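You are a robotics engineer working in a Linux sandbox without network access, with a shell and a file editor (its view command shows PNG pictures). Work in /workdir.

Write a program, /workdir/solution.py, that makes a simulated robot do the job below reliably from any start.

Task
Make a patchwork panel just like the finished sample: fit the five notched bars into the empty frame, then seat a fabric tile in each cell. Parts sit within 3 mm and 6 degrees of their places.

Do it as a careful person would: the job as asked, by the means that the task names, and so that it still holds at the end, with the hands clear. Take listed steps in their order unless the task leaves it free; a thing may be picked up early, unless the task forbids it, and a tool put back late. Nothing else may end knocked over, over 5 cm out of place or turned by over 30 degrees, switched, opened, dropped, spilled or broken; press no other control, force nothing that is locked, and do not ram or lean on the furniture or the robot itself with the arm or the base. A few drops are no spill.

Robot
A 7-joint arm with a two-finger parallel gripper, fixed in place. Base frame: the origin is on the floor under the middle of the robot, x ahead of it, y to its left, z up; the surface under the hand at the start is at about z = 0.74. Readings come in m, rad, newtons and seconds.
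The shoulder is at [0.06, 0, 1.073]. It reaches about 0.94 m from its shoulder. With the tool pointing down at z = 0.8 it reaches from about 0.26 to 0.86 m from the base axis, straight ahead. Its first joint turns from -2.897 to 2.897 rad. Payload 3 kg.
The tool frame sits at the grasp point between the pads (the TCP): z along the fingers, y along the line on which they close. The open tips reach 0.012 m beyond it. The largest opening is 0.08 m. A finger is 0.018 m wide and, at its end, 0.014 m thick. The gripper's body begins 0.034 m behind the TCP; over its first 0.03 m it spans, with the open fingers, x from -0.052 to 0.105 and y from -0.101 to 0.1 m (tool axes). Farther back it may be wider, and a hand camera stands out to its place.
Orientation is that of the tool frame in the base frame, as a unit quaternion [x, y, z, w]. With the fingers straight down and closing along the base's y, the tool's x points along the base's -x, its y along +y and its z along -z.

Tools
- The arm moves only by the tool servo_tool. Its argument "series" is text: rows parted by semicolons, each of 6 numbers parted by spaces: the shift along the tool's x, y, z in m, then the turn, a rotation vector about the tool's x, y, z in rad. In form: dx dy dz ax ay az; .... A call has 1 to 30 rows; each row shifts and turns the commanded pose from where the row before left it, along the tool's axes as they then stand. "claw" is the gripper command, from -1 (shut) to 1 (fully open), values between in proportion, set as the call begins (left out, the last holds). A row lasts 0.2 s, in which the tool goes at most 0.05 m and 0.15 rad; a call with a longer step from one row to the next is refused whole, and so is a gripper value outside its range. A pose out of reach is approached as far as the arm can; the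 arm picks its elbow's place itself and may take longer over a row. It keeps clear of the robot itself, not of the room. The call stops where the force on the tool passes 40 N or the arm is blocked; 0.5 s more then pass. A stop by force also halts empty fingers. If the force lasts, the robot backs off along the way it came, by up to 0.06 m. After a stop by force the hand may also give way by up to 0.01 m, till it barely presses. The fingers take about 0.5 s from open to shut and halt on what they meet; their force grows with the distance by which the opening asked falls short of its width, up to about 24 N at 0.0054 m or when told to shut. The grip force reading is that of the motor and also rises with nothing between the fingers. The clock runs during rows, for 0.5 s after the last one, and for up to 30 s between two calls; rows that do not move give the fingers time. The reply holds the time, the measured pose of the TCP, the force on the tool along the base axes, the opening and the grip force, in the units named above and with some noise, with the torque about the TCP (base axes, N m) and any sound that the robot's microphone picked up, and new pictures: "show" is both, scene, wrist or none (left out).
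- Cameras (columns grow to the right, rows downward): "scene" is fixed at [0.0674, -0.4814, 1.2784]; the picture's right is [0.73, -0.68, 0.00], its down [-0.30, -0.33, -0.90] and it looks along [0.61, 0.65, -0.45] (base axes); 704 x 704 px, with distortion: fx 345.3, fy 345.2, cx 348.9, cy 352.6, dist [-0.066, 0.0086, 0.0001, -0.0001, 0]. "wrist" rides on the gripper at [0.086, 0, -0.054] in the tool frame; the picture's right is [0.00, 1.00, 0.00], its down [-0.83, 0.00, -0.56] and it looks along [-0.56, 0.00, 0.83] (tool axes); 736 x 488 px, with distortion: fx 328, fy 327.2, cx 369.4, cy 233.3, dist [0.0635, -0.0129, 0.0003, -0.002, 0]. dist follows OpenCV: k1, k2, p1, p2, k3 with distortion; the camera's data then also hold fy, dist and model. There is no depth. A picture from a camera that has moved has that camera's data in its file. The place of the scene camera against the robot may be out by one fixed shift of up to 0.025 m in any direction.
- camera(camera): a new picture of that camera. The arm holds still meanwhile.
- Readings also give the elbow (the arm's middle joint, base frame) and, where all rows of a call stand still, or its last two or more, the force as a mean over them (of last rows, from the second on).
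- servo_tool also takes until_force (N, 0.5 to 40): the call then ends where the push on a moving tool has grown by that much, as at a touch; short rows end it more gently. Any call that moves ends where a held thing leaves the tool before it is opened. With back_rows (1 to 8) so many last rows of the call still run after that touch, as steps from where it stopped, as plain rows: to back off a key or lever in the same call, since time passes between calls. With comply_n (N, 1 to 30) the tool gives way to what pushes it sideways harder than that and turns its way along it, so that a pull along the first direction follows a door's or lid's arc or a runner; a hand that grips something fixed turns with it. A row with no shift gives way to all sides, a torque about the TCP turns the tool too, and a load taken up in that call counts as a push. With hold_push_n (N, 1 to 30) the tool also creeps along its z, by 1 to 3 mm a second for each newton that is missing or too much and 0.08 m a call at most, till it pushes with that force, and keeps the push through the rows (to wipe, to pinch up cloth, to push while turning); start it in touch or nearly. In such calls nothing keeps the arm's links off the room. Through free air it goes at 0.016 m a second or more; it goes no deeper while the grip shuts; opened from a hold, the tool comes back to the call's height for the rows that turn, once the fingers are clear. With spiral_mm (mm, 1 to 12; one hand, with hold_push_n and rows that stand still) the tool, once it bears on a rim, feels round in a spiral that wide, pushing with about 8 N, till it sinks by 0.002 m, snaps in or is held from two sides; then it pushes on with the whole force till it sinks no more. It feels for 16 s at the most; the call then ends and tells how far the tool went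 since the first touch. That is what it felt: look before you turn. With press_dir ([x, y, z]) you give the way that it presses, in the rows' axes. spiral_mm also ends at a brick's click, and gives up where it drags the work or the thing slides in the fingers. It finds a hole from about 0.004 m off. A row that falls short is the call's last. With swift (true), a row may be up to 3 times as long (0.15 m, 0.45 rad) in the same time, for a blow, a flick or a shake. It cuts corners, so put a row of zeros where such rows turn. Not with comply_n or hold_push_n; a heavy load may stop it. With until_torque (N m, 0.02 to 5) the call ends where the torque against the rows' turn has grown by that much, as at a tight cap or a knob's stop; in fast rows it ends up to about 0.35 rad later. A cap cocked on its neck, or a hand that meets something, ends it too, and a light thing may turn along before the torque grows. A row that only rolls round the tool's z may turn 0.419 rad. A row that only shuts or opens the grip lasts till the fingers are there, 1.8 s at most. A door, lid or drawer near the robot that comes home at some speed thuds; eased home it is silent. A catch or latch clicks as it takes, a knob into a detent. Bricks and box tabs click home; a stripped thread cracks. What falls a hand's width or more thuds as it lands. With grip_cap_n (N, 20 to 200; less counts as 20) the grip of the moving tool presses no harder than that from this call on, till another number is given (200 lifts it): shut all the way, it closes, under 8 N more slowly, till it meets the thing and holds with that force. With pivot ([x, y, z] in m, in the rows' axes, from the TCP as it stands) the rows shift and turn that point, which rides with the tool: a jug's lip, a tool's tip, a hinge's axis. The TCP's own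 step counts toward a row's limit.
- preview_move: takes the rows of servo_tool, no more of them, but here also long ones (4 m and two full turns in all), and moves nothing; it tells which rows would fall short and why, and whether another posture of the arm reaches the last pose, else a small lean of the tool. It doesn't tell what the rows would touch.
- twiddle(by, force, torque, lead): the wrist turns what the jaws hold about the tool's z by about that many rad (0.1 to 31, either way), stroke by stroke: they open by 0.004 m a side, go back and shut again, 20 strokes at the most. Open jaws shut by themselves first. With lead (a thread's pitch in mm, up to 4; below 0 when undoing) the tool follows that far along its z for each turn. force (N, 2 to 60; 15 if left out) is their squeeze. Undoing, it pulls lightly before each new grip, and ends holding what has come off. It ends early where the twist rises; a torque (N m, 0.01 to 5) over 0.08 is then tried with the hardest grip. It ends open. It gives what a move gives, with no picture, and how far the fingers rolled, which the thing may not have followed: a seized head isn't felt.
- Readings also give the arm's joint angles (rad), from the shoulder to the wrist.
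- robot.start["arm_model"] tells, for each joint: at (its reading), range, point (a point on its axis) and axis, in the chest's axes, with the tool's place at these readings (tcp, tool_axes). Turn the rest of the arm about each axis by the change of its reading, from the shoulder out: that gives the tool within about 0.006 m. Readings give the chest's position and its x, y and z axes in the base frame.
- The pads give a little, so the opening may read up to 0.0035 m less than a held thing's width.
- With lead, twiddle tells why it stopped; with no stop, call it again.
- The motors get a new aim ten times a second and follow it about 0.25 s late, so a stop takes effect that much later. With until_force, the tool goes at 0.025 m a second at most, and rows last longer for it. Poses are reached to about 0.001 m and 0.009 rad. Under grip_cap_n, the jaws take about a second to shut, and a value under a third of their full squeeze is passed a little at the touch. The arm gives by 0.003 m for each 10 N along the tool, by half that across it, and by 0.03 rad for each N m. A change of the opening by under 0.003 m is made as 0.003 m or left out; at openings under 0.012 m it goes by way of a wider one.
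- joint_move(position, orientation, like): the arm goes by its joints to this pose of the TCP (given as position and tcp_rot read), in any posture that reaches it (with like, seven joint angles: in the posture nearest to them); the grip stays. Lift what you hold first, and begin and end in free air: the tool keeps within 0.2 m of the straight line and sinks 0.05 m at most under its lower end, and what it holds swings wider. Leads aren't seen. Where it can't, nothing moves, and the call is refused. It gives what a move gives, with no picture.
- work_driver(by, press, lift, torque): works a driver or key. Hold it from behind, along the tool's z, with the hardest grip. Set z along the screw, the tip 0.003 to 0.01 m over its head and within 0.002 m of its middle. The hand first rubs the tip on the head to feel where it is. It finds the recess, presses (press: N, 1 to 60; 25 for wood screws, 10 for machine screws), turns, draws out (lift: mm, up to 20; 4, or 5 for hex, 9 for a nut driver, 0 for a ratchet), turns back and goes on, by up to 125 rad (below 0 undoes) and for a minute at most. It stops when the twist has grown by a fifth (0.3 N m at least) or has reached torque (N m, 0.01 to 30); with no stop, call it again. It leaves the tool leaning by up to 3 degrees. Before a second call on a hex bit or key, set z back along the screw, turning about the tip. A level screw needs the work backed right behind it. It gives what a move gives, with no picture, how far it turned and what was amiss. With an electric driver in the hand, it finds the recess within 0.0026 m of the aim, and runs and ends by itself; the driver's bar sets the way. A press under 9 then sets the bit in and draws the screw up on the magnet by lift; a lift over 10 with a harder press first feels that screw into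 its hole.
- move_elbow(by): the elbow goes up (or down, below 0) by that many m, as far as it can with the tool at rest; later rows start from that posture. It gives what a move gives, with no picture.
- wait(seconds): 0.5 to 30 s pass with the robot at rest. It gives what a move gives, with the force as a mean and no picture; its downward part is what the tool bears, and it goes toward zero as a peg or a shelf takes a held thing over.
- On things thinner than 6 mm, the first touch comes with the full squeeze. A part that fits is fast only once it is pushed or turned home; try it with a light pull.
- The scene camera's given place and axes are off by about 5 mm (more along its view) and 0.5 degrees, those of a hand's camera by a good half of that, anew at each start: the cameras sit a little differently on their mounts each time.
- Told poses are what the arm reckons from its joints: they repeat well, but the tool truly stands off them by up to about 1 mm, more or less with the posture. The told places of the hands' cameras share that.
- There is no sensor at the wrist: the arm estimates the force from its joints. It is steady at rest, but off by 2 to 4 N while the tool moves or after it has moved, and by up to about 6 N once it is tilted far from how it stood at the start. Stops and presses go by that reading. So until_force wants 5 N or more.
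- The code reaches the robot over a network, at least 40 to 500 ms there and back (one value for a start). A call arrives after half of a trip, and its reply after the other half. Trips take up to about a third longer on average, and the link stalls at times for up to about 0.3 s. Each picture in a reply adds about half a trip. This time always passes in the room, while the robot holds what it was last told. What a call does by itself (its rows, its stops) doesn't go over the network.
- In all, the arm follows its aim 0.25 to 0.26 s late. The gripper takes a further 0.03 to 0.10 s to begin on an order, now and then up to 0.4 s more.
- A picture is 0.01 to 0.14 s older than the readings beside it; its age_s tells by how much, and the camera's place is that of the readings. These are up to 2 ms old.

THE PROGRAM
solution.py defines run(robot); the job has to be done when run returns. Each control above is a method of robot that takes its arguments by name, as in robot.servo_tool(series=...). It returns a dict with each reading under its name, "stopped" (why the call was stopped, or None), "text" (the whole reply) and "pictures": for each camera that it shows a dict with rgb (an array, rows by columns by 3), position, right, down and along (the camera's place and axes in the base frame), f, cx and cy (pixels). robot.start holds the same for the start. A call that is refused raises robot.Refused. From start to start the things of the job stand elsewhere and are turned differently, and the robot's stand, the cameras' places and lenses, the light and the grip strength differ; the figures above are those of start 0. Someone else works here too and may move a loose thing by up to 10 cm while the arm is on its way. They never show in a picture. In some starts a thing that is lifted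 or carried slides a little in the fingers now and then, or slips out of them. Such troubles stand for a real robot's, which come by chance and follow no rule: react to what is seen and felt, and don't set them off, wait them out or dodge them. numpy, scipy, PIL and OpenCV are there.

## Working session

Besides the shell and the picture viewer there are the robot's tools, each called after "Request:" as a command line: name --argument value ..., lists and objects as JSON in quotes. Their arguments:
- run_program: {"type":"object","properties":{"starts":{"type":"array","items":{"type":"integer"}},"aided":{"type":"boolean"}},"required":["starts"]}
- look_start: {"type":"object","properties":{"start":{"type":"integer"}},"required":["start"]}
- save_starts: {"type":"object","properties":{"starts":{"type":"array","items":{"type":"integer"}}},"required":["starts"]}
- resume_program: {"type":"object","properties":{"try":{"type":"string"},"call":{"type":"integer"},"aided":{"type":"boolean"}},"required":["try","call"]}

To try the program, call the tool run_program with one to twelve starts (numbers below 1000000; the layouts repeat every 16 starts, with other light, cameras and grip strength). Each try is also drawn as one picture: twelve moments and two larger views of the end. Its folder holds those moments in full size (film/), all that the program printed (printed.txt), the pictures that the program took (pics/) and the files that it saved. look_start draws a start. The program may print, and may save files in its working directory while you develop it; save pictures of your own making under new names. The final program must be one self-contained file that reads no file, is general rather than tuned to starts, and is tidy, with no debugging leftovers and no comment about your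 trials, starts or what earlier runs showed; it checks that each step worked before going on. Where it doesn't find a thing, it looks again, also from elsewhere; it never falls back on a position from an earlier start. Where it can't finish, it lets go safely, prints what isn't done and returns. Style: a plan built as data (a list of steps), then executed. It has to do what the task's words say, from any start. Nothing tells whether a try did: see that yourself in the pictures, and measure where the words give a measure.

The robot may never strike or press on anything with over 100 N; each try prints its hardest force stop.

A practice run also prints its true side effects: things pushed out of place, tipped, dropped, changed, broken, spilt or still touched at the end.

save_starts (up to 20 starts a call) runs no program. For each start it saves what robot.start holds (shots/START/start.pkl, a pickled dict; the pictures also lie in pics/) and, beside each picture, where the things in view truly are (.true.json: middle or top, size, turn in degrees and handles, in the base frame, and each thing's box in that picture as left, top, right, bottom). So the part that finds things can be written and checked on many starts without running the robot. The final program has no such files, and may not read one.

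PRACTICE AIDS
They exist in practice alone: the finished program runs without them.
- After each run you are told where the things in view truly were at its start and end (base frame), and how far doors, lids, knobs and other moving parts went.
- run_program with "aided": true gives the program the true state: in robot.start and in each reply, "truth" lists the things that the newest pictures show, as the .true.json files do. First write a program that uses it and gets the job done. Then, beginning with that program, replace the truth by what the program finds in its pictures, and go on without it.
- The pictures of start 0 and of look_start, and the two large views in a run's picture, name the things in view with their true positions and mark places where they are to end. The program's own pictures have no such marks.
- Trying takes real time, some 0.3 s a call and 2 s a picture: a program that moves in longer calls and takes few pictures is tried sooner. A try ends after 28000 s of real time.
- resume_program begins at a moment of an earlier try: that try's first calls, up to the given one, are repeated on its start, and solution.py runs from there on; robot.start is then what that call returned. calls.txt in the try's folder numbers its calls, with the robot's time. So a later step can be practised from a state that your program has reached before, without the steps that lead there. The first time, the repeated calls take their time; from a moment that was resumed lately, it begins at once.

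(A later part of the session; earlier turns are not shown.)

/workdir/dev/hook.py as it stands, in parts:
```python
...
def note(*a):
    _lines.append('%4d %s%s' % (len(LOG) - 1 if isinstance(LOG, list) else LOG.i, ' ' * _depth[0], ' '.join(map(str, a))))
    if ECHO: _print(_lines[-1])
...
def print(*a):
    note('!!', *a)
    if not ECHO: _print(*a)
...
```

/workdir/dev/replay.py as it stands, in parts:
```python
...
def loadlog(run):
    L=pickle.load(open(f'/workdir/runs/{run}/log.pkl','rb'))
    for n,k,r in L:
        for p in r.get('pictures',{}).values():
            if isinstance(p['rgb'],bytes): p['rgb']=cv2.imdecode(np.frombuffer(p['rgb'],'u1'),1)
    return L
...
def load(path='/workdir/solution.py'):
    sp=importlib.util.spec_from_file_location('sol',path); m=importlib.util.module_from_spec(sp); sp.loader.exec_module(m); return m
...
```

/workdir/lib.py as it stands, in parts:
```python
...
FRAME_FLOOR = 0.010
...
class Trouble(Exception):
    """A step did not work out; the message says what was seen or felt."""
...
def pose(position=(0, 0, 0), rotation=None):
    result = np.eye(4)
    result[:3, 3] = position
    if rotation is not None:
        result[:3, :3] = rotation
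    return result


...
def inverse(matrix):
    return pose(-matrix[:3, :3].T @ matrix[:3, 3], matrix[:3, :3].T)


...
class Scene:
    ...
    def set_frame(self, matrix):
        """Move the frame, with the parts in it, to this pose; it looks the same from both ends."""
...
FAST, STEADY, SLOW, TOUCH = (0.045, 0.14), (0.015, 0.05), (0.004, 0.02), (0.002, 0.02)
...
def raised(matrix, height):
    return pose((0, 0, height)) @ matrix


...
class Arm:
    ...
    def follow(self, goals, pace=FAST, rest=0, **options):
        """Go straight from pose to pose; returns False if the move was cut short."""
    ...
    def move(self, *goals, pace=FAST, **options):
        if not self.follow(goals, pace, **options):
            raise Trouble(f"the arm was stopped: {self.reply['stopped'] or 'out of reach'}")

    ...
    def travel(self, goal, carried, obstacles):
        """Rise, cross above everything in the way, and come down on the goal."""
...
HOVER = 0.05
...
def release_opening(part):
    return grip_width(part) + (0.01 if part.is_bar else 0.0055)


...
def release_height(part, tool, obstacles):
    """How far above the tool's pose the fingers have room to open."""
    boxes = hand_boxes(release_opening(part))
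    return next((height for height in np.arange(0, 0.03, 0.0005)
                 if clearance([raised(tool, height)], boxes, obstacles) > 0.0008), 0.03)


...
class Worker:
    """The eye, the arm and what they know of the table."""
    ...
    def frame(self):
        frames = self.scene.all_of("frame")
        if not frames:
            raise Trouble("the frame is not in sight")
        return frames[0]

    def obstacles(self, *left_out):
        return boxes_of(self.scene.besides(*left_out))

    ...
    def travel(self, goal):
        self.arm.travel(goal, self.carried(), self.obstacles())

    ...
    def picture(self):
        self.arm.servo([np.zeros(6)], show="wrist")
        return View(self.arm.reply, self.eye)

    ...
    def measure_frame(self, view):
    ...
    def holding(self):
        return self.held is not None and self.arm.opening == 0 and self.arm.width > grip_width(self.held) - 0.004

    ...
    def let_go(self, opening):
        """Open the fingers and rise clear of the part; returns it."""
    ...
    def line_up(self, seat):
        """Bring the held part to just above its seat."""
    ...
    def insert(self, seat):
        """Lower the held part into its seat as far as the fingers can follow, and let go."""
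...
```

```bash
cd /workdir && sed -n 1,400p runs/013_start0/trace.txt | cut -c1-190 | awk 'NR>60' | head -150
```

```text
 163   STOP stopped in row 9: the force on the tool changed by as much as was asked; the commanded pose now lies on the ro [0.4, 2.1, 2.6] 0.0074
 164   sight -> 1.00 0.83 [-0.3 0.1 5.6 | 4 7 -3] hand [-0.0 0.0 0.3 | 0 -19 1] F[0.6, 2.3, 2.2]
 166   sight -> 0.99 0.86 [-0.1 -0.2 19.8 | 3 4 -3] hand [-0.0 0.0 0.1 | 0 -21 1] F[1.2, 0.6, -0.3]
 168   sight -> 1.00 0.85 [-0.2 -0.1 17.5 | -3 -0 -4] hand [-0.0 0.0 0.2 | 0 -20 1] F[0.2, 0.5, 0.1]
 169   STOP stopped in row 9: the force on the tool changed by as much as was asked; the commanded pose now lies on the ro [0.6, -0.6, -0.7] 0.0074
 170   sight -> 1.00 0.86 [-0.4 0.1 5.4 | -2 6 -3] hand [-0.0 0.0 0.3 | -0 -14 2] F[1.0, -0.7, -0.8]
 172   sight -> 0.99 0.85 [-0.2 -0.1 19.7 | -3 6 -3] hand [-0.0 0.0 0.2 | -0 -14 2] F[-0.7, -0.6, -1.3]
 174   sight -> 1.00 0.87 [-0.2 0.7 16.6 | 3 -2 4] hand [-0.0 0.0 0.2 | -0 -15 2] F[-1.1, -1.5, 1.0]
 176   sight -> 1.00 0.89 [-0.3 -0.6 16.5 | 3 -2 4] hand [-0.0 0.0 0.2 | -0 -15 2] F[0.2, -1.9, 1.4]
 178   sight -> 1.00 0.87 [1.1 -0.2 17.8 | -3 6 -6] hand [-0.0 0.0 0.2 | -0 -14 1] F[-0.2, -1.9, 0.5]
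 181   sight -> 1.00 0.75 [0.1 -0.3 0.0 | -2 6 1] hand [-0.0 0.0 0.2 | -0 -11 0] F[0.7, -0.4, 1.3]
 181   let_go 0.02
 185  seated -> True 0.96 [-1.1 -0.1 -2.1 | -1 15 0]
 185 fit red
 185  pick red(0.467 -0.012 0.740 33) grip([ 0.  0. 28.] o64 s0 l0)
 195   measure_held -> 0.91 w47.1 [0.4 0.4 -0.6 | 0 3 -2]
 195  insert
 197   sight -> 0.95 0.93 [-1.7 -0.5 40.1 | 2 2 9] hand [-0.0 -0.0 -0.1 | 0 1 0] F[0.0, -0.4, -2.0]
 199   sight -> 0.95 0.92 [0.1 -0.3 17.0 | -5 -3 0] hand [0.0 0.0 -0.1 | 0 2 1] F[2.0, 0.3, 2.2]
 201   sight -> 0.90 0.86 [0.7 -0.8 0.7 | -4 -5 -1] hand [0.0 0.0 -0.1 | 1 0 1] F[2.4, 0.0, 3.1]
 201   let_go 0.05
 205  seated -> True 0.83 [2.4 -0.8 -0.2 | -5 -19 -2]
 205 fit red
 205  pick red(0.536 -0.215 0.740 -28) grip([ 0.  0. 28.] o64 s0 l0)
 215   measure_held -> 0.91 w47.1 [0.9 0.3 -0.2 | -0 7 0]
 215  insert
 217   sight -> 0.94 0.78 [-1.9 -0.0 41.0 | 4 -5 5] hand [-0.0 -0.0 -0.0 | -0 -1 1] F[0.9, 0.3, -0.4]
 219   sight -> 0.92 0.80 [0.5 -0.1 16.7 | -0 3 5] hand [-0.0 -0.0 -0.0 | -0 -0 1] F[1.9, -1.3, 0.7]
 221   sight -> 0.93 0.82 [0.7 -0.2 16.5 | -1 3 -5] hand [-0.0 -0.0 -0.0 | -1 0 1] F[2.3, -1.3, 0.1]
 223   sight -> 0.92 0.82 [0.0 0.1 16.9 | -1 3 -4] hand [-0.0 -0.0 -0.0 | -1 -0 1] F[1.0, -1.5, 0.9]
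 224   STOP stopped in row 7: the force on the tool changed by as much as was asked; the commanded pose now lies on the ro [2.2, 0.4, 1.5] 0.0471
 225   sight -> 0.94 0.93 [0.1 -0.1 10.8 | -1 -9 -1] hand [0.0 0.0 -0.2 | -1 -9 1] F[3.7, 1.3, 1.1]
 227   sight -> 0.92 0.72 [-0.0 0.0 19.0 | -3 2 -3] hand [-0.0 -0.0 -0.0 | -1 -1 1] F[1.0, 0.1, -1.9]
 229   sight -> 0.92 0.78 [-0.0 -0.1 17.2 | -2 2 6] hand [-0.0 -0.0 -0.0 | -1 -0 1] F[0.6, 0.3, -0.9]
 231   sight -> 0.84 0.82 [0.9 -0.4 1.0 | -1 -40 5] hand [0.6 0.0 0.6 | -1 -43 0] F[1.0, -2.0, 2.0]
 231   let_go 0.05
 235  seated -> True 0.80 [0.4 -0.9 -0.7 | -14 -17 -5]
 235 fit two-colour
 235  pick two-colour(0.483 -0.128 0.740 -17) grip([ 0.  0. 28.] o64 s0 l0)
 245   measure_held -> 0.94 w47.1 [0.3 0.3 0.1 | -0 3 1]
 245  insert
 247   sight -> 0.92 0.82 [-1.3 -0.6 40.4 | -2 -15 1] hand [0.0 0.0 0.1 | -0 -7 1] F[0.0, -0.9, 0.8]
 249   sight -> 0.85 0.81 [-0.3 0.0 17.2 | -2 8 0] hand [-0.0 0.0 0.0 | -1 0 1] F[1.2, -0.3, 0.7]
 251   sight -> 0.32 0.73 [0.5 -0.6 0.1 | -2 6 1] hand [0.0 0.0 -0.0 | -1 -0 1] F[5.0, 0.4, 2.1]
 251   let_go 0.05
 255  seated -> True 0.89 [0.9 0.5 -1.0 | 17 -20 8]
 255 fit two-colour
 255  pick two-colour(0.502 0.193 0.740 -50) grip([ 0.  0. 28.] o64 s0 l0)
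 258   update gone yellow(0.407 0.299 0.740 22) new
 266   measure_held -> 0.93 w47.1 [-0.4 1.0 -0.8 | -6 0 -2]
 266  insert
 268   sight -> 0.93 0.79 [0.1 2.4 41.6 | -6 5 4] hand [0.1 -0.1 -0.1 | -5 -0 -1] F[1.0, 1.1, 0.8]
 270   sight -> 0.83 0.81 [0.4 0.2 16.4 | 18 -2 2] hand [-0.1 0.4 -0.2 | 14 0 -2] F[0.6, 0.5, 1.6]
 271   STOP stopped in row 5: the force on the tool changed by as much as was asked; the commanded pose now lies on the ro [-0.3, -0.3, 2.9] 0.0471
 272   sight -> 0.88 0.77 [0.5 0.2 12.9 | 11 -1 3] hand [-0.0 0.2 -0.1 | 7 0 -2] F[-0.1, -0.3, 2.4]
 274   sight -> 0.87 0.81 [0.5 0.3 18.9 | 14 -1 3] hand [-0.0 0.2 -0.1 | 10 0 -2] F[0.4, -0.1, -0.4]
 276   sight -> 0.83 0.80 [0.3 0.1 17.0 | 5 -1 -8] hand [-0.0 0.3 -0.2 | 13 1 -3] F[1.3, 0.0, 0.1]
 277   STOP stopped in row 5: the force on the tool changed by as much as was asked; the commanded pose now lies on the ro [-0.1, -1.0, 1.5] 0.0471
 278   sight -> 0.88 0.80 [-0.3 0.1 12.7 | -12 -0 -8] hand [-0.1 -0.3 0.3 | -4 1 -3] F[0.1, -1.1, 1.1]
 280   sight -> 0.85 0.81 [-0.6 -0.1 18.0 | 3 -0 -9] hand [0.0 0.3 -0.1 | 11 1 -5] F[0.5, 0.8, -1.5]
 282   sight -> 0.86 0.81 [0.7 -0.2 17.9 | -3 6 -1] hand [0.0 0.3 -0.1 | 11 1 -5] F[0.8, 0.4, -0.8]
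 284   sight -> 0.86 0.80 [0.2 0.6 16.8 | 0 -6 -2] hand [0.0 0.4 -0.2 | 15 1 -7] F[1.4, -0.1, 0.3]
 286   sight -> 0.86 0.81 [0.3 0.7 16.8 | -0 -6 -3] hand [0.0 0.4 -0.2 | 14 0 -7] F[1.3, 0.0, 0.5]
 288   STOP stopped in row 6: the force on the tool changed by as much as was asked; the commanded pose now lies on the ro [0.0, 1.1, 2.6] 0.0471
 289   sight -> 0.92 0.76 [-0.3 -0.9 13.4 | -13 5 6] hand [0.0 -0.1 0.1 | 1 0 -6] F[0.1, 1.1, 2.2]
 291   sight -> 0.89 0.79 [-0.1 -0.5 18.8 | -3 6 6] hand [0.1 0.2 -0.1 | 10 0 -7] F[0.5, 0.6, 0.4]
 293   sight -> 0.90 0.81 [-0.6 0.3 16.9 | 0 -1 -2] hand [0.1 0.2 -0.1 | 8 0 -6] F[0.8, 1.9, 1.5]
 295   sight -> 0.92 0.83 [0.1 -0.5 16.8 | 0 -1 -2] hand [0.1 0.1 -0.0 | 8 -0 -7] F[0.6, 1.6, 1.9]
 297   sight -> 0.84 0.79 [0.7 0.4 17.5 | 7 -1 -3] hand [0.0 0.4 -0.2 | 15 -0 -7] F[0.0, 1.4, 0.8]
 299   STOP stopped in row 6: the force on the tool changed by as much as was asked; the commanded pose now lies on the ro [0.8, 0.4, 2.8] 0.0471
 300   sight -> 0.87 0.79 [-0.2 -0.1 12.7 | -13 -1 4] hand [-0.0 -0.1 0.2 | -0 -0 -5] F[0.6, 0.2, 2.2]
 301 !! two-colour tile in row 3, column 3: the part does not go in
 301 recover
 302  park
 303   STOP stopped in row 5: the held thing left the tool; the commanded pose is now the measured one [3.7, 0.7, 1.4] 0.0
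 303 !! two-colour tile in row 3, column 3: the arm was stopped: stopped in row 5: the held thing left the tool; the commanded pose is now the measured one
 303 recover
 303  take_stock
 306   update gone new yellow(0.411 0.290 0.740 22)
 306   survey
 323 fit two-colour
 323  pick two-colour(0.647 -0.150 0.740 -52) grip([ 0.  0. 28.] o64 s0 l0)
 333   measure_held -> 0.84 w47.1 [-0.7 -0.2 -1.5 | 0 8 1]
 333  insert
 337   sight -> 0.90 0.96 [0.2 1.9 40.4 | -2 8 1] hand [-0.2 0.1 -0.2 | 0 8 2] F[1.7, -0.7, 0.7]
 339   sight -> 0.90 0.80 [-0.2 -0.3 16.6 | -8 8 -1] hand [-0.4 0.1 -0.3 | 0 12 1] F[1.2, 2.5, 1.0]
 341   sight -> 0.96 0.83 [-0.6 -0.6 1.7 | -5 -29 3] hand [-0.1 -0.1 0.1 | 1 -23 1] F[0.4, -1.2, 1.3]
 341   let_go 0.05
 345  seated -> True 0.87 [-0.9 0.0 1.6 | 6 -21 -8]
 345 fit two-colour
 345  pick two-colour(0.675 -0.273 0.740 -172) grip([ 0.  0. 28.] o64 s0 l0)
 357   measure_held -> 0.87 w47.1 [-0.6 -0.2 -0.7 | -0 -0 -1]
 357  insert
 359   sight -> 0.88 0.77 [-0.8 0.9 40.5 | -0 1 -1] hand [-0.0 -0.0 -0.0 | -0 3 0] F[1.9, -0.5, -2.2]
 361   sight -> 0.91 0.86 [-0.6 -0.4 16.6 | 5 -2 1] hand [0.1 0.1 0.1 | -0 1 -1] F[0.1, 2.6, 2.5]
 363   sight -> 0.90 0.78 [0.5 0.1 16.6 | 3 3 3] hand [-0.1 -0.0 -0.0 | -1 5 -0] F[-0.8, 2.6, 1.9]
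 365   sight -> 0.88 0.83 [0.1 0.1 16.5 | 3 3 2] hand [-0.1 -0.0 -0.1 | -1 6 0] F[-0.9, 2.5, 1.6]
 366   STOP stopped in row 8: the force on the tool changed by as much as was asked; the commanded pose now lies on the ro [1.7, 2.6, 0.9] 0.0471
 367   sight -> 0.87 0.83 [-0.2 0.4 11.7 | 3 -8 2] hand [0.8 -0.2 0.5 | -1 -5 0] F[3.0, 3.8, 1.3]
 369   sight -> 0.88 0.86 [-0.4 -0.0 17.8 | 3 -1 2] hand [-0.0 -0.0 0.0 | -1 3 1] F[2.9, 2.4, -1.8]
 370   STOP stopped in row 7: the force on the tool changed by as much as was asked; the commanded pose now lies on the ro [1.0, 2.6, -1.5] 0.0471
 371   sight -> 0.39 0.83 [-1.7 -0.2 11.1 | 1 -68 -1] hand [-1.1 -0.5 0.2 | -2 -67 -4] F[1.4, 3.0, -1.5]
 373   sight -> 0.88 0.89 [-0.6 0.2 20.2 | 2 -3 -3] hand [0.0 -0.0 0.0 | -2 1 -1] F[2.3, 1.1, -2.1]
 375   sight -> 0.90 0.91 [-0.5 -0.2 17.2 | -3 8 -1] hand [-0.0 -0.0 -0.0 | -2 5 0] F[1.5, 0.4, 0.3]
 376   STOP stopped in row 6: the force on the tool changed by as much as was asked; the commanded pose now lies on the ro [1.1, -0.7, 1.3] 0.0471
 377   sight -> 0.91 0.87 [0.7 -0.2 12.1 | -9 -11 4] hand [0.7 -0.2 0.6 | -2 -12 1] F[1.6, -0.3, 1.6]
 379   sight -> 0.89 0.84 [-0.6 -0.4 18.7 | -11 5 2] hand [-0.0 -0.0 -0.0 | -2 4 1] F[1.7, 0.1, -1.5]
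 381   sight -> 0.91 0.84 [-0.1 0.1 16.8 | 4 0 2] hand [-0.1 -0.0 -0.0 | -2 6 1] F[1.9, -0.4, -1.0]
 382   STOP stopped in row 7: the force on the tool changed by as much as was asked; the commanded pose now lies on the ro [2.6, 2.2, 0.5] 0.0471
 383   sight -> 0.87 0.85 [0.6 0.0 11.7 | 3 -21 0] hand [0.6 -0.3 0.6 | -3 -17 -1] F[2.8, 2.5, 0.6]
 384 !! two-colour tile in row 1, column 2: the part does not go in
 384 recover
 385  park
 389   STOP stopped in row 6: the force on the tool changed by as much as was asked; the commanded pose now lies on the ro [1.5, -2.1, 3.5] 0.0471
 389   let_go 0.06
 392  take_stock
 394   survey
 412 fit two-colour
 412  pick two-colour(0.510 0.077 0.740 -84) grip([ 0.  0. 28.] o64 s0 l0)
 421   measure_held -> 0.87 w47.1 [-1.6 -0.2 -0.3 | -0 2 1]
 421  insert
 423   sight -> 0.86 0.81 [0.5 -1.1 40.5 | -3 8 2] hand [-0.1 0.0 -0.1 | -0 3 1] F[1.2, 1.0, 0.7]
 425   sight -> 0.87 0.82 [-0.9 0.4 16.9 | 4 0 1] hand [-0.1 0.0 -0.1 | -0 3 1] F[1.7, -0.1, -0.9]
 427   sight -> 0.87 0.82 [0.6 0.1 16.8 | -3 -4 -6] hand [-0.1 0.0 -0.1 | -0 5 2] F[2.1, 1.4, -0.7]
 429   sight -> 0.89 0.86 [-0.2 -0.6 16.7 | -2 -4 0] hand [-0.1 0.0 -0.1 | -0 5 -0] F[3.3, 0.6, 0.3]
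 430   STOP stopped in row 8: the force on the tool changed by as much as was asked; the commanded pose now lies on the ro [0.3, 3.0, -0.7] 0.0471
 431   sight -> 0.85 0.81 [-0.6 0.0 10.8 | 3 -14 2] hand [0.7 -0.2 0.5 | -0 -5 0] F[1.7, 3.4, -0.7]
 433   sight -> 0.87 0.87 [-0.4 0.2 18.8 | 3 -9 -1] hand [-0.1 0.0 -0.1 | -0 2 1] F[0.8, 0.7, -1.6]
 435   sight -> 0.89 0.92 [-1.0 0.2 17.3 | -3 0 -0] hand [-0.1 0.0 -0.1 | -1 6 1] F[1.3, 0.8, -0.8]
 437   sight -> 0.89 0.93 [-0.4 -0.5 17.2 | 3 7 -0] hand [-0.1 0.0 -0.1 | -1 5 2] F[1.0, 0.7, 0.2]
 439   sight -> 0.87 0.92 [0.5 -0.0 17.1 | -3 1 0] hand [-0.2 -0.0 -0.1 | -1 6 2] F[0.5, -0.8, -0.1]
 441   STOP stopped in row 6: the force on the tool changed by as much as was asked; the commanded pose now lies on the ro [0.6, 0.7, 1.1] 0.0471
 442   sight -> 0.87 0.83 [-0.3 0.0 11.9 | 3 -26 1] hand [0.6 -0.0 0.6 | -1 -21 1] F[1.3, 2.0, 0.3]
 444   sight -> 0.86 0.92 [-0.5 -0.3 19.1 | 3 -2 1] hand [-0.1 -0.0 -0.1 | -1 4 2] F[1.8, 0.7, -1.2]
 446   sight -> 0.89 0.82 [0.4 0.2 17.0 | -3 6 2] hand [-0.1 -0.0 -0.1 | -1 5 2] F[2.3, -0.2, 0.6]
 448   sight -> 0.90 0.91 [0.5 0.0 16.8 | 2 1 -5] hand [-0.1 -0.0 -0.1 | -1 6 2] F[3.2, -0.3, -0.3]
 450   sight -> 0.89 0.90 [0.5 0.0 16.8 | 2 -0 -5] hand [-0.1 -0.0 -0.1 | -1 5 3] F[3.3, -0.3, -0.1]
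 452   STOP stopped in row 6: the force on the tool changed by as much as was asked; the commanded pose now lies on the ro [1.9, 0.7, 2.0] 0.0471
 453   sight -> 0.41 0.87 [-0.3 0.2 10.9 | 2 34 4] hand [-0.6 0.0 -0.6 | -1 38 3] F[2.4, 1.3, 2.5]
 455   sight -> 0.87 0.86 [0.5 -0.0 19.8 | 1 1 3] hand [-0.1 -0.0 -0.1 | -1 5 3] F[3.8, 0.7, -1.3]
 457   sight -> 0.86 0.77 [-0.7 0.5 16.9 | 2 -1 3] hand [-0.1 -0.0 -0.1 | -1 5 3] F[2.8, 0.9, -0.8]
 459   sight -> 0.90 0.87 [-1.1 -0.1 16.8 | -5 -0 -4] hand [-0.1 -0.0 -0.1 | -1 5 3] F[3.4, -0.6, -1.5]
 461   sight -> 0.89 0.81 [0.7 -0.3 16.8 | -5 1 -3] hand [-0.2 -0.0 -0.1 | -1 6 3] F[2.7, 0.5, -0.9]
 463   STOP stopped in row 7: the force on the tool changed by as much as was asked; the commanded pose now lies on the ro [2.9, -0.4, 0.8] 0.0471
 464   sight -> 0.88 0.89 [0.9 -0.2 12.1 | -3 -15 -1] hand [0.6 -0.3 0.5 | -1 -11 2] F[2.3, 0.8, 0.3]
 465 !! two-colour tile in row 1, column 2: the part does not go in
 465 recover
 466  park
 470   let_go 0.06
 473  take_stock
```

```bash
cd /workdir && cat dev/probe.py dev/replay.py dev/pics.py dev/build.sh; cat dev/data.py | head -80
```

```text
# replays a run and hands the worker to a callback after each sight
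import sys; sys.path.insert(0,'dev')
import replay as R, numpy as np, cv2
from data import tile_images
def each_sight(run,cb,last=10**9,path='/workdir/solution.py',name='sight'):
    m=R.load(path); r=R.Replay(run); m.LOG=r; m._print=lambda *a:None; f=getattr(m.Worker,name)
    def g(w,*a):
        out=f(w,*a); cb(m,w,r.i,out,a)
        if r.i>=last: raise R.Diverged('done')
        return out
    setattr(m.Worker,name,g)
    try: m._run(r)
    except (R.Diverged,m.Trouble) as e: print('stop',e)
def ov(m,view,bodies,sc=3,box=None):
    im=(255*(np.asarray(view.picture['rgb'])/255.)**.7).astype('u1'); im=cv2.resize(im,None,fx=sc,fy=sc,interpolation=cv2.INTER_CUBIC)
    for b in bodies:
        others=m.Boxes.joined([o.shape.boxes.moved(o.pose_in(view)) for o in bodies if o is not b])
        t=m.Trace(b,view,others,lambda j:2); o,f=t.nearest_edges()
        for p,oo,ff in zip(t.pixels,o,f):
            q=(p+0.5)*sc-0.5; cv2.circle(im,(int(q[0]*16),int(q[1]*16)),20,(0,255,0) if ff and abs(oo)<1 else (255,0,255),-1,cv2.LINE_AA,4)
    return im if box is None else im[box[2]*sc:box[3]*sc,box[0]*sc:box[1]*sc]
# python3 dev/replay.py RUNFOLDER [debug]: feeds the logged replies to solution.py; stops where the calls differ
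import sys,pickle,importlib.util,numpy as np
import cv2
def loadlog(run):
    L=pickle.load(open(f'/workdir/runs/{run}/log.pkl','rb'))
    for n,k,r in L:
        for p in r.get('pictures',{}).values():
            if isinstance(p['rgb'],bytes): p['rgb']=cv2.imdecode(np.frombuffer(p['rgb'],'u1'),1)
    return L
class Diverged(BaseException): pass
class Replay:
    class Refused(Exception): pass
    def __init__(s,run,strict=True): s.log=loadlog(run); s.start=s.log[0][2]; s.i=0; s.strict=strict
    def __getattr__(s,name):
        def call(**k):
            s.i+=1
            if s.i>=len(s.log): raise Diverged('end of log')
            n,kk,r=s.log[s.i]
            if n!=name or (s.strict and set(k)!=set(kk)): raise Diverged(f'call {s.i}: {name} {list(k)} vs {n} {list(kk)}')
            if 'refused' in r: raise s.Refused(r['refused'])
            return r
        return call
def load(path='/workdir/solution.py'):
    sp=importlib.util.spec_from_file_location('sol',path); m=importlib.util.module_from_spec(sp); sp.loader.exec_module(m); return m
if __name__=='__main__':
    m=load(); m.ECHO=True; r=Replay(sys.argv[1]); m.LOG=r
    try: getattr(m,'_run',m.run)(r)
    except Diverged as e: print('DIVERGED',e)
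# python3 dev/pics.py RUN i j k ... [scale] : pictures at (or just before) these calls
import sys; sys.path.insert(0,'dev')
from data import *
L=loadlog(sys.argv[1]); ims=[]; sc=1
for a in sys.argv[2:]:
    if '.' in a: sc=float(a); continue
    i=int(a)
    while 'wrist' not in L[i][2].get('pictures',{}): i-=1
    im=(255*(np.asarray(L[i][2]['pictures']['wrist']['rgb'])/255.)**.75).astype('u1'); cv2.putText(im,str(i),(5,20),0,.7,(0,255,0),2); ims.append(im)
tile_images(ims,2 if len(ims)<5 else 3,sc=sc)
#!/bin/bash
# builds solution.py from src; "dev" appends the logging hooks; an extra file may follow
cd /workdir
cat src/*.py > lib.py
cp lib.py solution.py
for f in "$@"; do cat $f >> solution.py; done
python3 -c "import ast;ast.parse(open('solution.py').read())"
import sys,glob,pickle; sys.path.insert(0,'/workdir')
from lib import *
np.set_printoptions(precision=4,suppress=True,linewidth=170)
PAL=np.array([(255,0,255),(110,130,150),(70,40,30),(0,170,0),(240,240,220),(220,0,0),(240,200,0),(0,0,200)],'u1')
def survey(s):
    L=pickle.load(open(glob.glob(f'/workdir/runs/00[67]_start{s}/log.pkl')[0],'rb')); T={}
    for r in L:
        for t in r.get('truth',[]): T[(t['name'],tuple(t['centre']))]=t
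    eye=Eye(L[0]); V=[View(r,eye) for r in L[1:] if 'wrist' in r['pictures']]
    eye.learn_tint(V[1:])
    return eye,V,list(T.values())
def tile_images(ims,cols,name='/tmp/a.png',sc=1):
    ims=[cv2.resize(i,None,fx=sc,fy=sc,interpolation=cv2.INTER_AREA) if sc!=1 else i for i in ims]
    h=max(i.shape[0] for i in ims);w=max(i.shape[1] for i in ims)
    m=np.zeros(((len(ims)+cols-1)//cols*h,cols*w,3),'u1')
    for k,i in enumerate(ims): m[k//cols*h:k//cols*h+i.shape[0],k%cols*w:k%cols*w+i.shape[1]]=i
    cv2.imwrite(name,m[...,::-1])

NONE=Boxes.spanning([])
def logviews(run):
    L=pickle.load(open(f'/workdir/runs/{run}/log.pkl','rb')); eye=Eye(L[0])
    return eye,{i:View(r,eye) for i,r in enumerate(L) if 'wrist' in r['pictures']},L
def overlay(view,bodies,screens=NONE,sc=1,gamma=0.7,crop=None):
    im=(255*(np.asarray(view.picture['rgb'])/255.)**gamma).astype('u1')
    im=cv2.resize(im,None,fx=sc,fy=sc,interpolation=cv2.INTER_CUBIC)
    P=[]
    for b in bodies:
        others=Boxes.joined([screens]+[o.shape.boxes.moved(o.pose_in(view)) for o in bodies if o is not b])
        t=Trace(b,view,others,lambda j:2); o,f=t.nearest_edges(); P.append(t.pixels)
        for p,oo,ff in zip(t.pixels,o,f):
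            q=(p+0.5)*sc-0.5
            cv2.circle(im,(int(q[0]*16),int(q[1]*16)),14,(0,255,0) if ff and abs(oo)<1 else (255,0,255),-1,cv2.LINE_AA,4)
    if crop is not None:
        P=np.concatenate(P)*sc
        if len(P):
            lo=np.maximum(P.min(0)-crop,0).astype(int); hi=(P.max(0)+crop).astype(int); im=im[lo[1]:hi[1],lo[0]:hi[0]]
    return im
def show(m): 
    t=pose_twist(m); return 'xyz %s rot(mrad) %s'%(np.round(t[:3]*1000,2),np.round(t[3:]*1000,1))

from replay import loadlog
def runviews(run,mount=None):
    L=loadlog(run); eye=Eye(L[0][2])
    V={i:View(r,eye) for i,(n,k,r) in enumerate(L) if i and 'wrist' in r.get('pictures',{})}
    vs=list(V.values())[:8]; eye.learn_tint(vs)
    sc=Scene(); sc.discover('frame',vs); fr=sc.bodies[0]
    calibrate_mount(eye,fr,sc.facing(fr,vs)+list(V.values())[8:12],NONE)
    return eye,V,L,fr
```

```bash
cd /workdir && cat > /tmp/q.py <<'E'
import sys; sys.path.insert(0,'dev')
from replay import loadlog
import numpy as np
L=loadlog('013_start0')
for i in [199,200,201,223,224,225,229,230,231,249,250,251,270,271,272,277,288,299,339,340,341,365,366,367,370,376,382,429,430,441,452,463]:
    n,k,r=L[i]; rows=k['series'].split(';'); dz=sum(float(x.split()[2]) for x in rows)
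    print(i,len(rows),'%.4f'%dz,r['position'],r['force'],r['torque'],r['clock'])
print(L[366][2]['text'])
E
python3 /tmp/q.py; cat runs/013_start0/calls.txt | sed -n 360,368p | cut -c1-200
```

```text
199 1 0.0000 [0.6036, 0.1307, 0.7955] [2.0, 0.3, 2.2] [-0.16, 0.31, 0.01] 341.8
200 9 0.0168 [0.6043, 0.1304, 0.7793] [2.2, 0.2, 3.0] [0.12, 0.11, -0.07] 344.7
201 1 0.0000 [0.6043, 0.1303, 0.7792] [2.4, 0.0, 3.1] [0.13, 0.12, -0.07] 345.6
223 1 0.0000 [0.7167, 0.1428, 0.7948] [1.0, -1.5, 0.9] [0.28, 0.06, -0.08] 379.3
224 9 0.0166 [0.7174, 0.1428, 0.7881] [2.2, 0.4, 1.5] [-0.08, 0.19, -0.06] 381.7
225 1 0.0000 [0.7172, 0.1426, 0.7884] [3.7, 1.3, 1.1] [-0.04, 0.16, -0.05] 382.7
229 1 0.0000 [0.7167, 0.1429, 0.7952] [0.6, 0.3, -0.9] [0.01, 0.2, -0.08] 387.4
230 9 0.0170 [0.7167, 0.1422, 0.778] [1.1, -2.1, 2.0] [0.21, 0.14, -0.13] 390.2
231 1 0.0000 [0.7167, 0.1423, 0.7782] [1.0, -2.0, 2.0] [0.2, 0.15, -0.14] 391.2
249 1 0.0000 [0.615, 0.0172, 0.7949] [1.2, -0.3, 0.7] [0.0, 0.12, 0.01] 419.2
250 9 0.0170 [0.6155, 0.0164, 0.778] [4.8, 1.6, 2.5] [-0.16, 0.27, -0.06] 422.0
251 1 0.0000 [0.6154, 0.0166, 0.778] [5.0, 0.4, 2.1] [-0.14, 0.28, -0.07] 422.9
270 1 0.0000 [0.7314, 0.0297, 0.795] [0.6, 0.5, 1.6] [-0.09, 0.07, 0.02] 454.5
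271 8 0.0160 [0.7314, 0.0296, 0.7911] [-0.3, -0.3, 2.9] [0.04, 0.03, 0.13] 456.5
272 1 0.0000 [0.7314, 0.0295, 0.7911] [-0.1, -0.3, 2.4] [0.06, 0.05, 0.14] 457.4
277 9 0.0165 [0.7306, 0.0289, 0.7907] [-0.1, -1.0, 1.5] [0.05, 0.12, 0.06] 464.0
288 9 0.0163 [0.7314, 0.0294, 0.7916] [0.0, 1.1, 2.6] [-0.07, 0.05, 0.06] 476.9
299 9 0.0163 [0.7309, 0.0292, 0.7911] [0.8, 0.4, 2.8] [0.09, 0.21, 0.02] 489.8
339 1 0.0000 [0.7297, 0.0297, 0.796] [1.2, 2.5, 1.0] [-0.29, 0.15, 0.03] 577.7
340 9 0.0161 [0.7302, 0.0293, 0.7808] [0.4, -1.0, 1.6] [-0.11, 0.15, 0.0] 580.4
341 1 0.0000 [0.7302, 0.0294, 0.7807] [0.4, -1.2, 1.3] [-0.13, 0.16, 0.0] 581.4
365 1 0.0000 [0.6099, 0.0725, 0.7951] [-0.9, 2.5, 1.6] [-0.11, 0.03, -0.01] 617.5
366 9 0.0163 [0.6106, 0.0735, 0.7897] [1.7, 2.6, 0.9] [-0.14, 0.25, -0.06] 620.0
367 1 0.0000 [0.6102, 0.0735, 0.7894] [3.0, 3.8, 1.3] [-0.12, 0.23, -0.05] 620.9
370 9 0.0173 [0.6096, 0.0737, 0.7889] [1.0, 2.6, -1.5] [0.03, 0.22, -0.07] 625.6
376 9 0.0169 [0.61, 0.073, 0.7893] [1.1, -0.7, 1.3] [0.08, 0.08, -0.03] 633.9
382 9 0.0165 [0.6099, 0.0728, 0.7894] [2.6, 2.2, 0.5] [-0.15, 0.13, -0.12] 641.7
429 1 0.0000 [0.6094, 0.0711, 0.7949] [3.3, 0.6, 0.3] [-0.03, 0.36, -0.01] 729.7
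430 9 0.0165 [0.6102, 0.0721, 0.7883] [0.3, 3.0, -0.7] [0.0, 0.2, 0.0] 732.2
441 9 0.0169 [0.6102, 0.0709, 0.789] [0.6, 0.7, 1.1] [-0.03, 0.13, -0.02] 745.5
452 9 0.0165 [0.6104, 0.0708, 0.7893] [1.9, 0.7, 2.0] [0.17, 0.24, 0.01] 758.5
463 9 0.0166 [0.6104, 0.071, 0.7894] [2.9, -0.4, 0.8] [0.11, 0.18, -0.05] 772.0
clock: 620.0
position: [0.6106, 0.0735, 0.7897]
tcp_rot: [0.744, -0.668, 0.002, -0.001]
force: [1.7, 2.6, 0.9]
torque: [-0.14, 0.25, -0.06]
gripper_width: 0.0471
gripper_force: 24.0
joint angles: [-0.082, 0.525, 0.195, 2.18, -0.229, 0.452, -1.386]
elbow: [0.289, -0.0028, 1.306]
joints allow a turn about the tool's z of: [4.363, -2.793]
chest position: [-0.0001, 0.0, 1.0729]
chest axes: [[1.0, 0.0, 0.0], [0.0, 1.0, 0.0], [0.0, 0.0, 1.0]]
stopped in row 8: the force on the tool changed by as much as was asked; the commanded pose now lies on the row's line, as far along as the tool got
360 612.2 s servo_tool
361 613.2 s servo_tool
362 614.3 s servo_tool
363 615.3 s servo_tool
364 616.5 s servo_tool
365 617.5 s servo_tool
366 620.0 s servo_tool
367 620.9 s servo_tool
368 622.3 s servo_tool
```

```bash
cd /workdir && ls runs/013_start0 runs/013_start0/film; head -c 1500 runs/013_start0/printed.txt; python3 - <<'E'
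import json,glob
f=sorted(glob.glob('shots/0/pics/*.true.json')+glob.glob('start0/pics/*.true.json'))
print(f)
for t in json.load(open(f[0])): print(t)
E
```

```text
runs/013_start0:
calls.txt
film
film.png
log.pkl
pics
printed.txt
solution.py
trace.txt

runs/013_start0/film:
00_0s.png
01_38s.png
02_94s.png
03_134s.png
04_212s.png
05_293s.png
06_451s.png
07_622s.png
08_772s.png
09_904s.png
10_1125s.png
11_1286s.png
two-colour tile in row 3, column 3: the part does not go in
two-colour tile in row 3, column 3: the arm was stopped: stopped in row 5: the held thing left the tool; the commanded pose is now the measured one
two-colour tile in row 1, column 2: the part does not go in
two-colour tile in row 1, column 2: the part does not go in
two-colour tile in row 1, column 2: the part does not go in
two-colour tile in row 1, column 2: the part does not go in
two-colour tile in row 3, column 2: no such part is in sight
two-colour tile in row 3, column 2: no such part is in sight
two-colour tile in row 3, column 2: no such part is in sight
two-colour tile in row 3, column 2: no such part is in sight
two-colour tile in row 3, column 2: no such part is in sight
Traceback (most recent call last):
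  File "solution.py", line 1433, in run
    try: _run(logged)
         ~~~~^^^^^^^^
  File "solution.py", line 1352, in run
    persist(worker, step.name, worker.fit, step.kind, step.seat)
    ~~~~~~~^^^^^^^^^^^^^^^^^^^^^^^^^^^^^^^^^^^^^^^^^^^^^^^^^^^^^
  File "solution.py", line 1343, in persist
    raise Trouble(f"gave up on: {name}")
<run_path>.Trouble: gave up on: two-colour tile in row 3, column 2

['shots/0/pics/000_scene.true.json', 'shots/0/pics/000_wrist.true.json']
time_s
things
```

```bash
cd /workdir && cat > solution.py <<'E'
import numpy as np
def run(robot):
    def go(rows, **k):
        r = robot.servo_tool(series="; ".join(" ".join("%.5f" % x for x in row) for row in rows), **k)
        print(k, r["position"], r["force"], r["torque"], r["gripper_width"], (r["stopped"] or "")[:40])
        return r
    go([[0, 0, 0.002, 0, 0, 0]] * 2)
    for _ in range(12):
        r = go([[0, 0, 0.001, 0, 0, 0], [0] * 6, [0] * 6])
        if r["force"][2] > 25: break
    go([[0] * 6], show="wrist")
E
```

```text
(no output)
```

Request:
resume_program --try "013_start0" --call 365

```text
start 0: the program ran to its end; ended at 637 s after 14 calls; force stops 0; side effects: panel tile10 is still touched; picture: runs/014_start0/film.png
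truly, at the start (base frame, m): empty panel frame middle [0.671, 0.052, 0.752], turned -84.0 degrees; long lattice bar middle [0.767, 0.216, 0.747], turned -1.0 degrees; long lattice bar middle [0.724, 0.381, 0.762], turned -92.0 degrees; short lattice bar middle [0.684, 0.383, 0.762], turned -92.0 degrees; short lattice bar middle [0.644, 0.384, 0.762], turned -92.0 degrees; short lattice bar middle [0.604, 0.386, 0.762], turned -92.0 degrees; red fabric tile middle [0.512, -0.323, 0.752], turned -147.0 degrees; two-colour fabric tile middle [0.483, -0.127, 0.752], turned 163.0 degrees; two-colour fabric tile middle [0.648, -0.149, 0.752], turned 127.0 degrees; red fabric tile middle [0.537, -0.215, 0.752], turned -29.0 degrees; yellow fabric tile middle [0.408, 0.3, 0.752], turned 22.0 degrees; blue fabric tile middle [0.865, -0.121, 0.752], turned -108.0 degrees; blue fabric tile middle [0.43, 0.406, 0.752], turned -1.0 degrees; yellow fabric tile middle [0.338, -0.085, 0.752], turned -165.0 degrees; red fabric tile middle [0.468, -0.011, 0.752], turned -57.0 degrees; two-colour fabric tile middle [0.502, 0.194, 0.752], turned 130.0 degrees
truly, at the end (base frame, m): empty panel frame middle [0.67, 0.051, 0.752], turned -84.0 degrees; long lattice bar middle [0.642, 0.048, 0.757], turned -84.0 degrees; long lattice bar middle [0.699, 0.054, 0.757], turned -84.0 degrees; short lattice bar middle [0.676, -0.006, 0.757], turned -174.0 degrees; short lattice bar middle [0.67, 0.051, 0.757], turned -174.0 degrees; short lattice bar middle [0.664, 0.108, 0.757], turned -174.0 degrees; red fabric tile middle [0.512, -0.323, 0.752], turned -147.0 degrees; two-colour fabric tile middle [0.616, 0.017, 0.762], turned -174.0 degrees; two-colour fabric tile middle [0.731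, 0.029, 0.762], turned -84.0 degrees; red fabric tile middle [0.718, 0.142, 0.762], turned 6.0 degrees; yellow fabric tile middle [0.408, 0.3, 0.752], turned 22.0 degrees; blue fabric tile middle [0.865, -0.121, 0.752], turned -108.0 degrees; blue fabric tile middle [0.43, 0.406, 0.752], turned -1.0 degrees; yellow fabric tile middle [0.338, -0.085, 0.752], turned -165.0 degrees; red fabric tile middle [0.604, 0.13, 0.762], turned -84.0 degrees; two-colour fabric tile middle [0.668, 0.044, 0.776], turned -105.0 degrees
{} [0.6101, 0.0726, 0.7915] [0.9, 0.9, 0.9] [-0.05, 0.13, -0.03] 0.0471 
{} [0.6096, 0.0726, 0.7904] [1.0, 1.5, 0.8] [-0.11, 0.08, -0.02] 0.0471 
{} [0.6097, 0.0728, 0.79] [1.5, 2.5, 2.9] [-0.15, 0.11, 0.0] 0.0471 
{} [0.6101, 0.0733, 0.7897] [0.9, 3.2, 4.8] [-0.21, 0.09, -0.03] 0.0471 
{} [0.61, 0.0734, 0.7895] [2.0, 3.9, 5.1] [-0.21, 0.11, -0.02] 0.0471 
{} [0.6099, 0.0736, 0.7892] [1.3, 4.1, 7.0] [-0.24, 0.09, -0.03] 0.0471 
{} [0.6101, 0.0739, 0.7887] [0.7, 4.3, 8.7] [-0.24, 0.1, -0.04] 0.0471 
{} [0.6096, 0.0739, 0.784] [2.0, 3.9, 2.1] [-0.04, 0.32, -0.03] 0.0471 
{} [0.6096, 0.0738, 0.7839] [2.2, 5.1, 2.1] [-0.03, 0.29, -0.04] 0.0471 
{} [0.6097, 0.074, 0.7829] [1.5, 5.4, 3.5] [-0.07, 0.24, -0.01] 0.0471 
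{} [0.61, 0.0737, 0.7818] [1.8, 5.3, 3.6] [-0.11, 0.28, 0.05] 0.0471 
{} [0.6096, 0.0736, 0.781] [3.0, 3.9, 3.2] [-0.08, 0.28, 0.04] 0.0471 
{} [0.6096, 0.0736, 0.7803] [2.0, 5.5, 4.1] [-0.1, 0.33, 0.02] 0.0471 
{'show': 'wrist'} [0.6096, 0.0736, 0.7802] [2.1, 5.2, 3.8] [-0.07, 0.33, 0.03] 0.0471
```

```bash
cd /workdir && cat > dev/x_play.py <<'E'

def _insert(self, seat):
    part, arm = self.held, self.arm
    first = part.pose
    self.travel(raised(self.frame.pose @ seat @ inverse(part.pose), HOVER - FRAME_FLOOR))
    for _ in range(4):
        self.line_up(seat)
        held = part.pose
        tool = self.frame.pose @ seat @ inverse(part.pose)
        height = release_height(part, tool, self.obstacles())
        arm.follow([raised(arm.aim, tool[2, 3] + height - arm.tool[2, 3])], TOUCH, until_force=18)
        if not self.holding():
            raise Trouble("the part has slipped out")
        if arm.tool[2, 3] - tool[2, 3] < height + 0.005:
            if not part.is_bar:
                base = arm.aim; out = []
                for d in ((1, 0), (-1, 0), (0, 1), (0, -1), (0, 0)):
                    arm.move(base @ pose((0.003 * d[0], 0.003 * d[1], 0)), pace=TOUCH)
                    view = self.picture(); wanted = self.measure_frame(view) @ seat
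                    off = view.tool[:3, :3].T @ ((view.tool @ held)[:3, 3] - wanted[:3, 3])
                    out.append(off[:2] * 1000)
                note('PLAY x %.2f %.2f mid %.2f | y %.2f %.2f mid %.2f | held %s first %s' % (out[0][0], out[1][0], (out[0][0] + out[1][0]) / 2, out[2][1], out[3][1], (out[2][1] + out[3][1]) / 2, np.round(held[:3, 3] * 1000, 1), np.round(first[:3, 3] * 1000, 1)), 'pitch %.0f' % (held[0, 2] * 1000))
            self.let_go(release_opening(part)).seat = seat
            self.scene.set_frame(self.frame.pose)
            return
        arm.move(raised(arm.aim, 0.006), pace=SLOW)
    raise Trouble("the part does not go in")
Worker.insert = _insert
E
dev/build.sh dev/hook.py dev/x_play.py
```

```text
(no output)
```

Request:
run_program --starts '[0,29,18]'

```text
start 0: the program ran to its end; ended at 1015 s after 608 calls; force stops 0; side effects: panel tile5 is still touched; picture: runs/015_start0/film.png
truly, at the start (base frame, m): empty panel frame middle [0.671, 0.052, 0.752], turned -84.0 degrees; long lattice bar middle [0.767, 0.216, 0.747], turned -1.0 degrees; long lattice bar middle [0.724, 0.381, 0.762], turned -92.0 degrees; short lattice bar middle [0.684, 0.383, 0.762], turned -92.0 degrees; short lattice bar middle [0.644, 0.384, 0.762], turned -92.0 degrees; short lattice bar middle [0.604, 0.386, 0.762], turned -92.0 degrees; red fabric tile middle [0.512, -0.323, 0.752], turned -147.0 degrees; two-colour fabric tile middle [0.483, -0.127, 0.752], turned 163.0 degrees; two-colour fabric tile middle [0.648, -0.149, 0.752], turned 127.0 degrees; red fabric tile middle [0.537, -0.215, 0.752], turned -29.0 degrees; yellow fabric tile middle [0.408, 0.3, 0.752], turned 22.0 degrees; blue fabric tile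 middle [0.865, -0.121, 0.752], turned -108.0 degrees; blue fabric tile middle [0.43, 0.406, 0.752], turned -1.0 degrees; yellow fabric tile middle [0.338, -0.085, 0.752], turned -165.0 degrees; red fabric tile middle [0.468, -0.011, 0.752], turned -57.0 degrees; two-colour fabric tile middle [0.502, 0.194, 0.752], turned 130.0 degrees
truly, at the end (base frame, m): empty panel frame middle [0.668, 0.048, 0.752], turned -84.0 degrees; long lattice bar middle [0.64, 0.045, 0.757], turned -84.0 degrees; long lattice bar middle [0.697, 0.051, 0.757], turned -84.0 degrees; short lattice bar middle [0.674, -0.009, 0.757], turned -174.0 degrees; short lattice bar middle [0.668, 0.048, 0.757], turned -174.0 degrees; short lattice bar middle [0.662, 0.105, 0.757], turned -174.0 degrees; red fabric tile middle [0.62, -0.043, 0.762], turned -174.0 degrees; two-colour fabric tile middle [0.614, 0.014, 0.762], turned -174.0 degrees; two-colour fabric tile middle [0.728, 0.026, 0.762], turned -84.0 degrees; red fabric tile middle [0.716, 0.139, 0.762], turned 6.0 degrees; yellow fabric tile middle [0.408, 0.3, 0.752], turned 22.0 degrees; blue fabric tile middle [0.761, -0.143, 0.803], turned -117.0 degrees; blue fabric tile middle [0.671, 0.02, 0.762], turned 6.0 degrees; yellow fabric tile middle [0.659, 0.133, 0.762], turned -174.0 degrees; red fabric tile middle [0.603, 0.128, 0.762], turned -84.0 degrees; two-colour fabric tile middle [0.722, 0.082, 0.762], turned 6.0 degrees
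short bar 3: no such part is in sight
red tile in row 1, column 1: the arm was stopped: stopped in row 3: the held thing left the tool; the commanded pose is now the measured one
two-colour tile in row 3, column 3: the part does not go in
NOT SEATED
blue tile in row 2, column 2: the fingers did not close on the part
blue tile in row 2, column 2: the fingers did not close on the part
blue tile in row 2, column 2: the part could not be made out in the fingers
blue tile in row 2, column 2: the part could not be made out in the fingers
blue tile in row 2, column 2: the part could not be made out in the fingers
Traceback (most recent call last):
  File "solution.py", line 1433, in run
    try: _run(logged)
         ~~~~^^^^^^^^
  File "solution.py", line 1352, in run
    persist(worker, step.name, worker.fit, step.kind, step.seat)
    ~~~~~~~^^^^^^^^^^^^^^^^^^^^^^^^^^^^^^^^^^^^^^^^^^^^^^^^^^^^^
  File "solution.py", line 1343, in persist
    raise Trouble(f"gave up on: {name}")
<run_path>.Trouble: gave up on: blue tile in row 2, column 2

start 29: the program ran to its end; ended at 557 s after 345 calls; force stops 4, the hardest at 44 N; side effects: panel tile8 is still touched; picture: runs/015_start29/film.png
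truly, at the start (base frame, m): empty panel frame middle [0.628, 0.028, 0.752], turned 162.0 degrees; long lattice bar middle [0.74, 0.322, 0.762], turned -85.0 degrees; long lattice bar middle [0.701, 0.318, 0.762], turned -85.0 degrees; short lattice bar middle [0.661, 0.315, 0.762], turned -85.0 degrees; short lattice bar middle [0.621, 0.311, 0.762], turned -85.0 degrees; short lattice bar middle [0.581, 0.308, 0.762], turned -85.0 degrees; red fabric tile middle [0.779, -0.233, 0.752], turned -57.0 degrees; two-colour fabric tile middle [0.664, -0.171, 0.752], turned -122.0 degrees; two-colour fabric tile middle [0.566, -0.206, 0.752], turned -96.0 degrees; red fabric tile middle [0.695, -0.297, 0.752], turned 122.0 degrees; yellow fabric tile middle [0.385, 0.383, 0.752], turned 32.0 degrees; blue fabric tile middle [0.692, -0.403, 0.752], turned -5.0 degrees; blue fabric tile middle [0.604, 0.48, 0.752], turned 116.0 degrees; yellow fabric tile middle [0.41, -0.354, 0.752], turned 98.0 degrees; red fabric tile middle [0.611, -0.352, 0.752], turned 54.0 degrees; two-colour fabric tile middle [0.615, -0.278, 0.752], turned -87.0 degrees
truly, at the end (base frame, m): empty panel frame middle [0.628, 0.028, 0.752], turned 162.0 degrees; long lattice bar middle [0.637, 0.056, 0.757], turned -18.0 degrees; long lattice bar middle [0.62, 0.001, 0.757], turned -18.0 degrees; short lattice bar middle [0.683, 0.011, 0.757], turned -108.0 degrees; short lattice bar middle [0.628, 0.028, 0.757], turned -108.0 degrees; short lattice bar middle [0.574, 0.046, 0.757], turned -108.0 degrees; red fabric tile middle [0.779, -0.233, 0.752], turned -57.0 degrees; two-colour fabric tile middle [0.664, -0.171, 0.752], turned -122.0 degrees; two-colour fabric tile middle [0.566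, -0.206, 0.752], turned -96.0 degrees; red fabric tile middle [0.695, -0.297, 0.752], turned 122.0 degrees; yellow fabric tile middle [0.385, 0.383, 0.752], turned 32.0 degrees; blue fabric tile middle [0.692, -0.403, 0.752], turned -5.0 degrees; blue fabric tile middle [0.604, 0.48, 0.752], turned 116.0 degrees; yellow fabric tile middle [0.41, -0.354, 0.752], turned 98.0 degrees; red fabric tile middle [0.534, 0.0, 0.787], turned 72.0 degrees; two-colour fabric tile middle [0.615, -0.278, 0.752], turned -87.0 degrees
NOT SEATED
red tile in row 1, column 1: the arm was stopped: stopped in row 11: the held thing left the tool; the commanded pose is now the measured one
red tile in row 1, column 1: the arm was stopped: stopped in row 2: the force on the tool passed its limit at 40 N (the readings are from after the stop); the commanded pose is now the measured one
red tile in row 1, column 1: the arm was stopped: stopped in row 1: the force on the tool passed its limit at 43 N (the readings are from after the stop); the commanded pose is now the measured one
red tile in row 1, column 1: the arm was stopped: stopped in row 1: the force on the tool passed its limit at 44 N (the readings are from after the stop); the commanded pose is now the measured one
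red tile in row 1, column 1: the arm was stopped: stopped in row 1: the force on the tool passed its limit at 43 N (the readings are from after the stop); the commanded pose is now the measured one
Traceback (most recent call last):
  File "solution.py", line 1433, in run
    try: _run(logged)
         ~~~~^^^^^^^^
  File "solution.py", line 1352, in run
    persist(worker, step.name, worker.fit, step.kind, step.seat)
    ~~~~~~~^^^^^^^^^^^^^^^^^^^^^^^^^^^^^^^^^^^^^^^^^^^^^^^^^^^^^
  File "solution.py", line 1343, in persist
    raise Trouble(f"gave up on: {name}")
<run_path>.Trouble: gave up on: red tile in row 1, column 1

start 18: the program ran to its end; ended at 1027 s after 609 calls; force stops 0; side effects: none; picture: runs/015_start18/film.png
truly, at the start (base frame, m): empty panel frame middle [0.71, 0.17, 0.752], turned -90.0 degrees; long lattice bar middle [0.608, 0.325, 0.747], turned 4.0 degrees; long lattice bar middle [0.566, 0.602, 0.747], turned -7.0 degrees; short lattice bar middle [0.723, 0.445, 0.762], turned -95.0 degrees; short lattice bar middle [0.684, 0.448, 0.762], turned -95.0 degrees; short lattice bar middle [0.644, 0.452, 0.762], turned -95.0 degrees; red fabric tile middle [0.648, -0.033, 0.752], turned -145.0 degrees; two-colour fabric tile middle [0.758, -0.135, 0.752], turned -109.0 degrees; two-colour fabric tile middle [0.611, -0.149, 0.752], turned -84.0 degrees; red fabric tile middle [0.871, -0.119, 0.752], turned -82.0 degrees; yellow fabric tile middle [0.542, 0.416, 0.752], turned 65.0 degrees; blue fabric tile middle [0.438, 0.056, 0.752], turned -168.0 degrees; blue fabric tile middle [0.545, 0.094, 0.752], turned -6.0 degrees; yellow fabric tile middle [0.589, -0.248, 0.752], turned 101.0 degrees; red fabric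 tile middle [0.778, -0.269, 0.752], turned 56.0 degrees; two-colour fabric tile middle [0.511, -0.074, 0.752], turned -91.0 degrees
truly, at the end (base frame, m):
```

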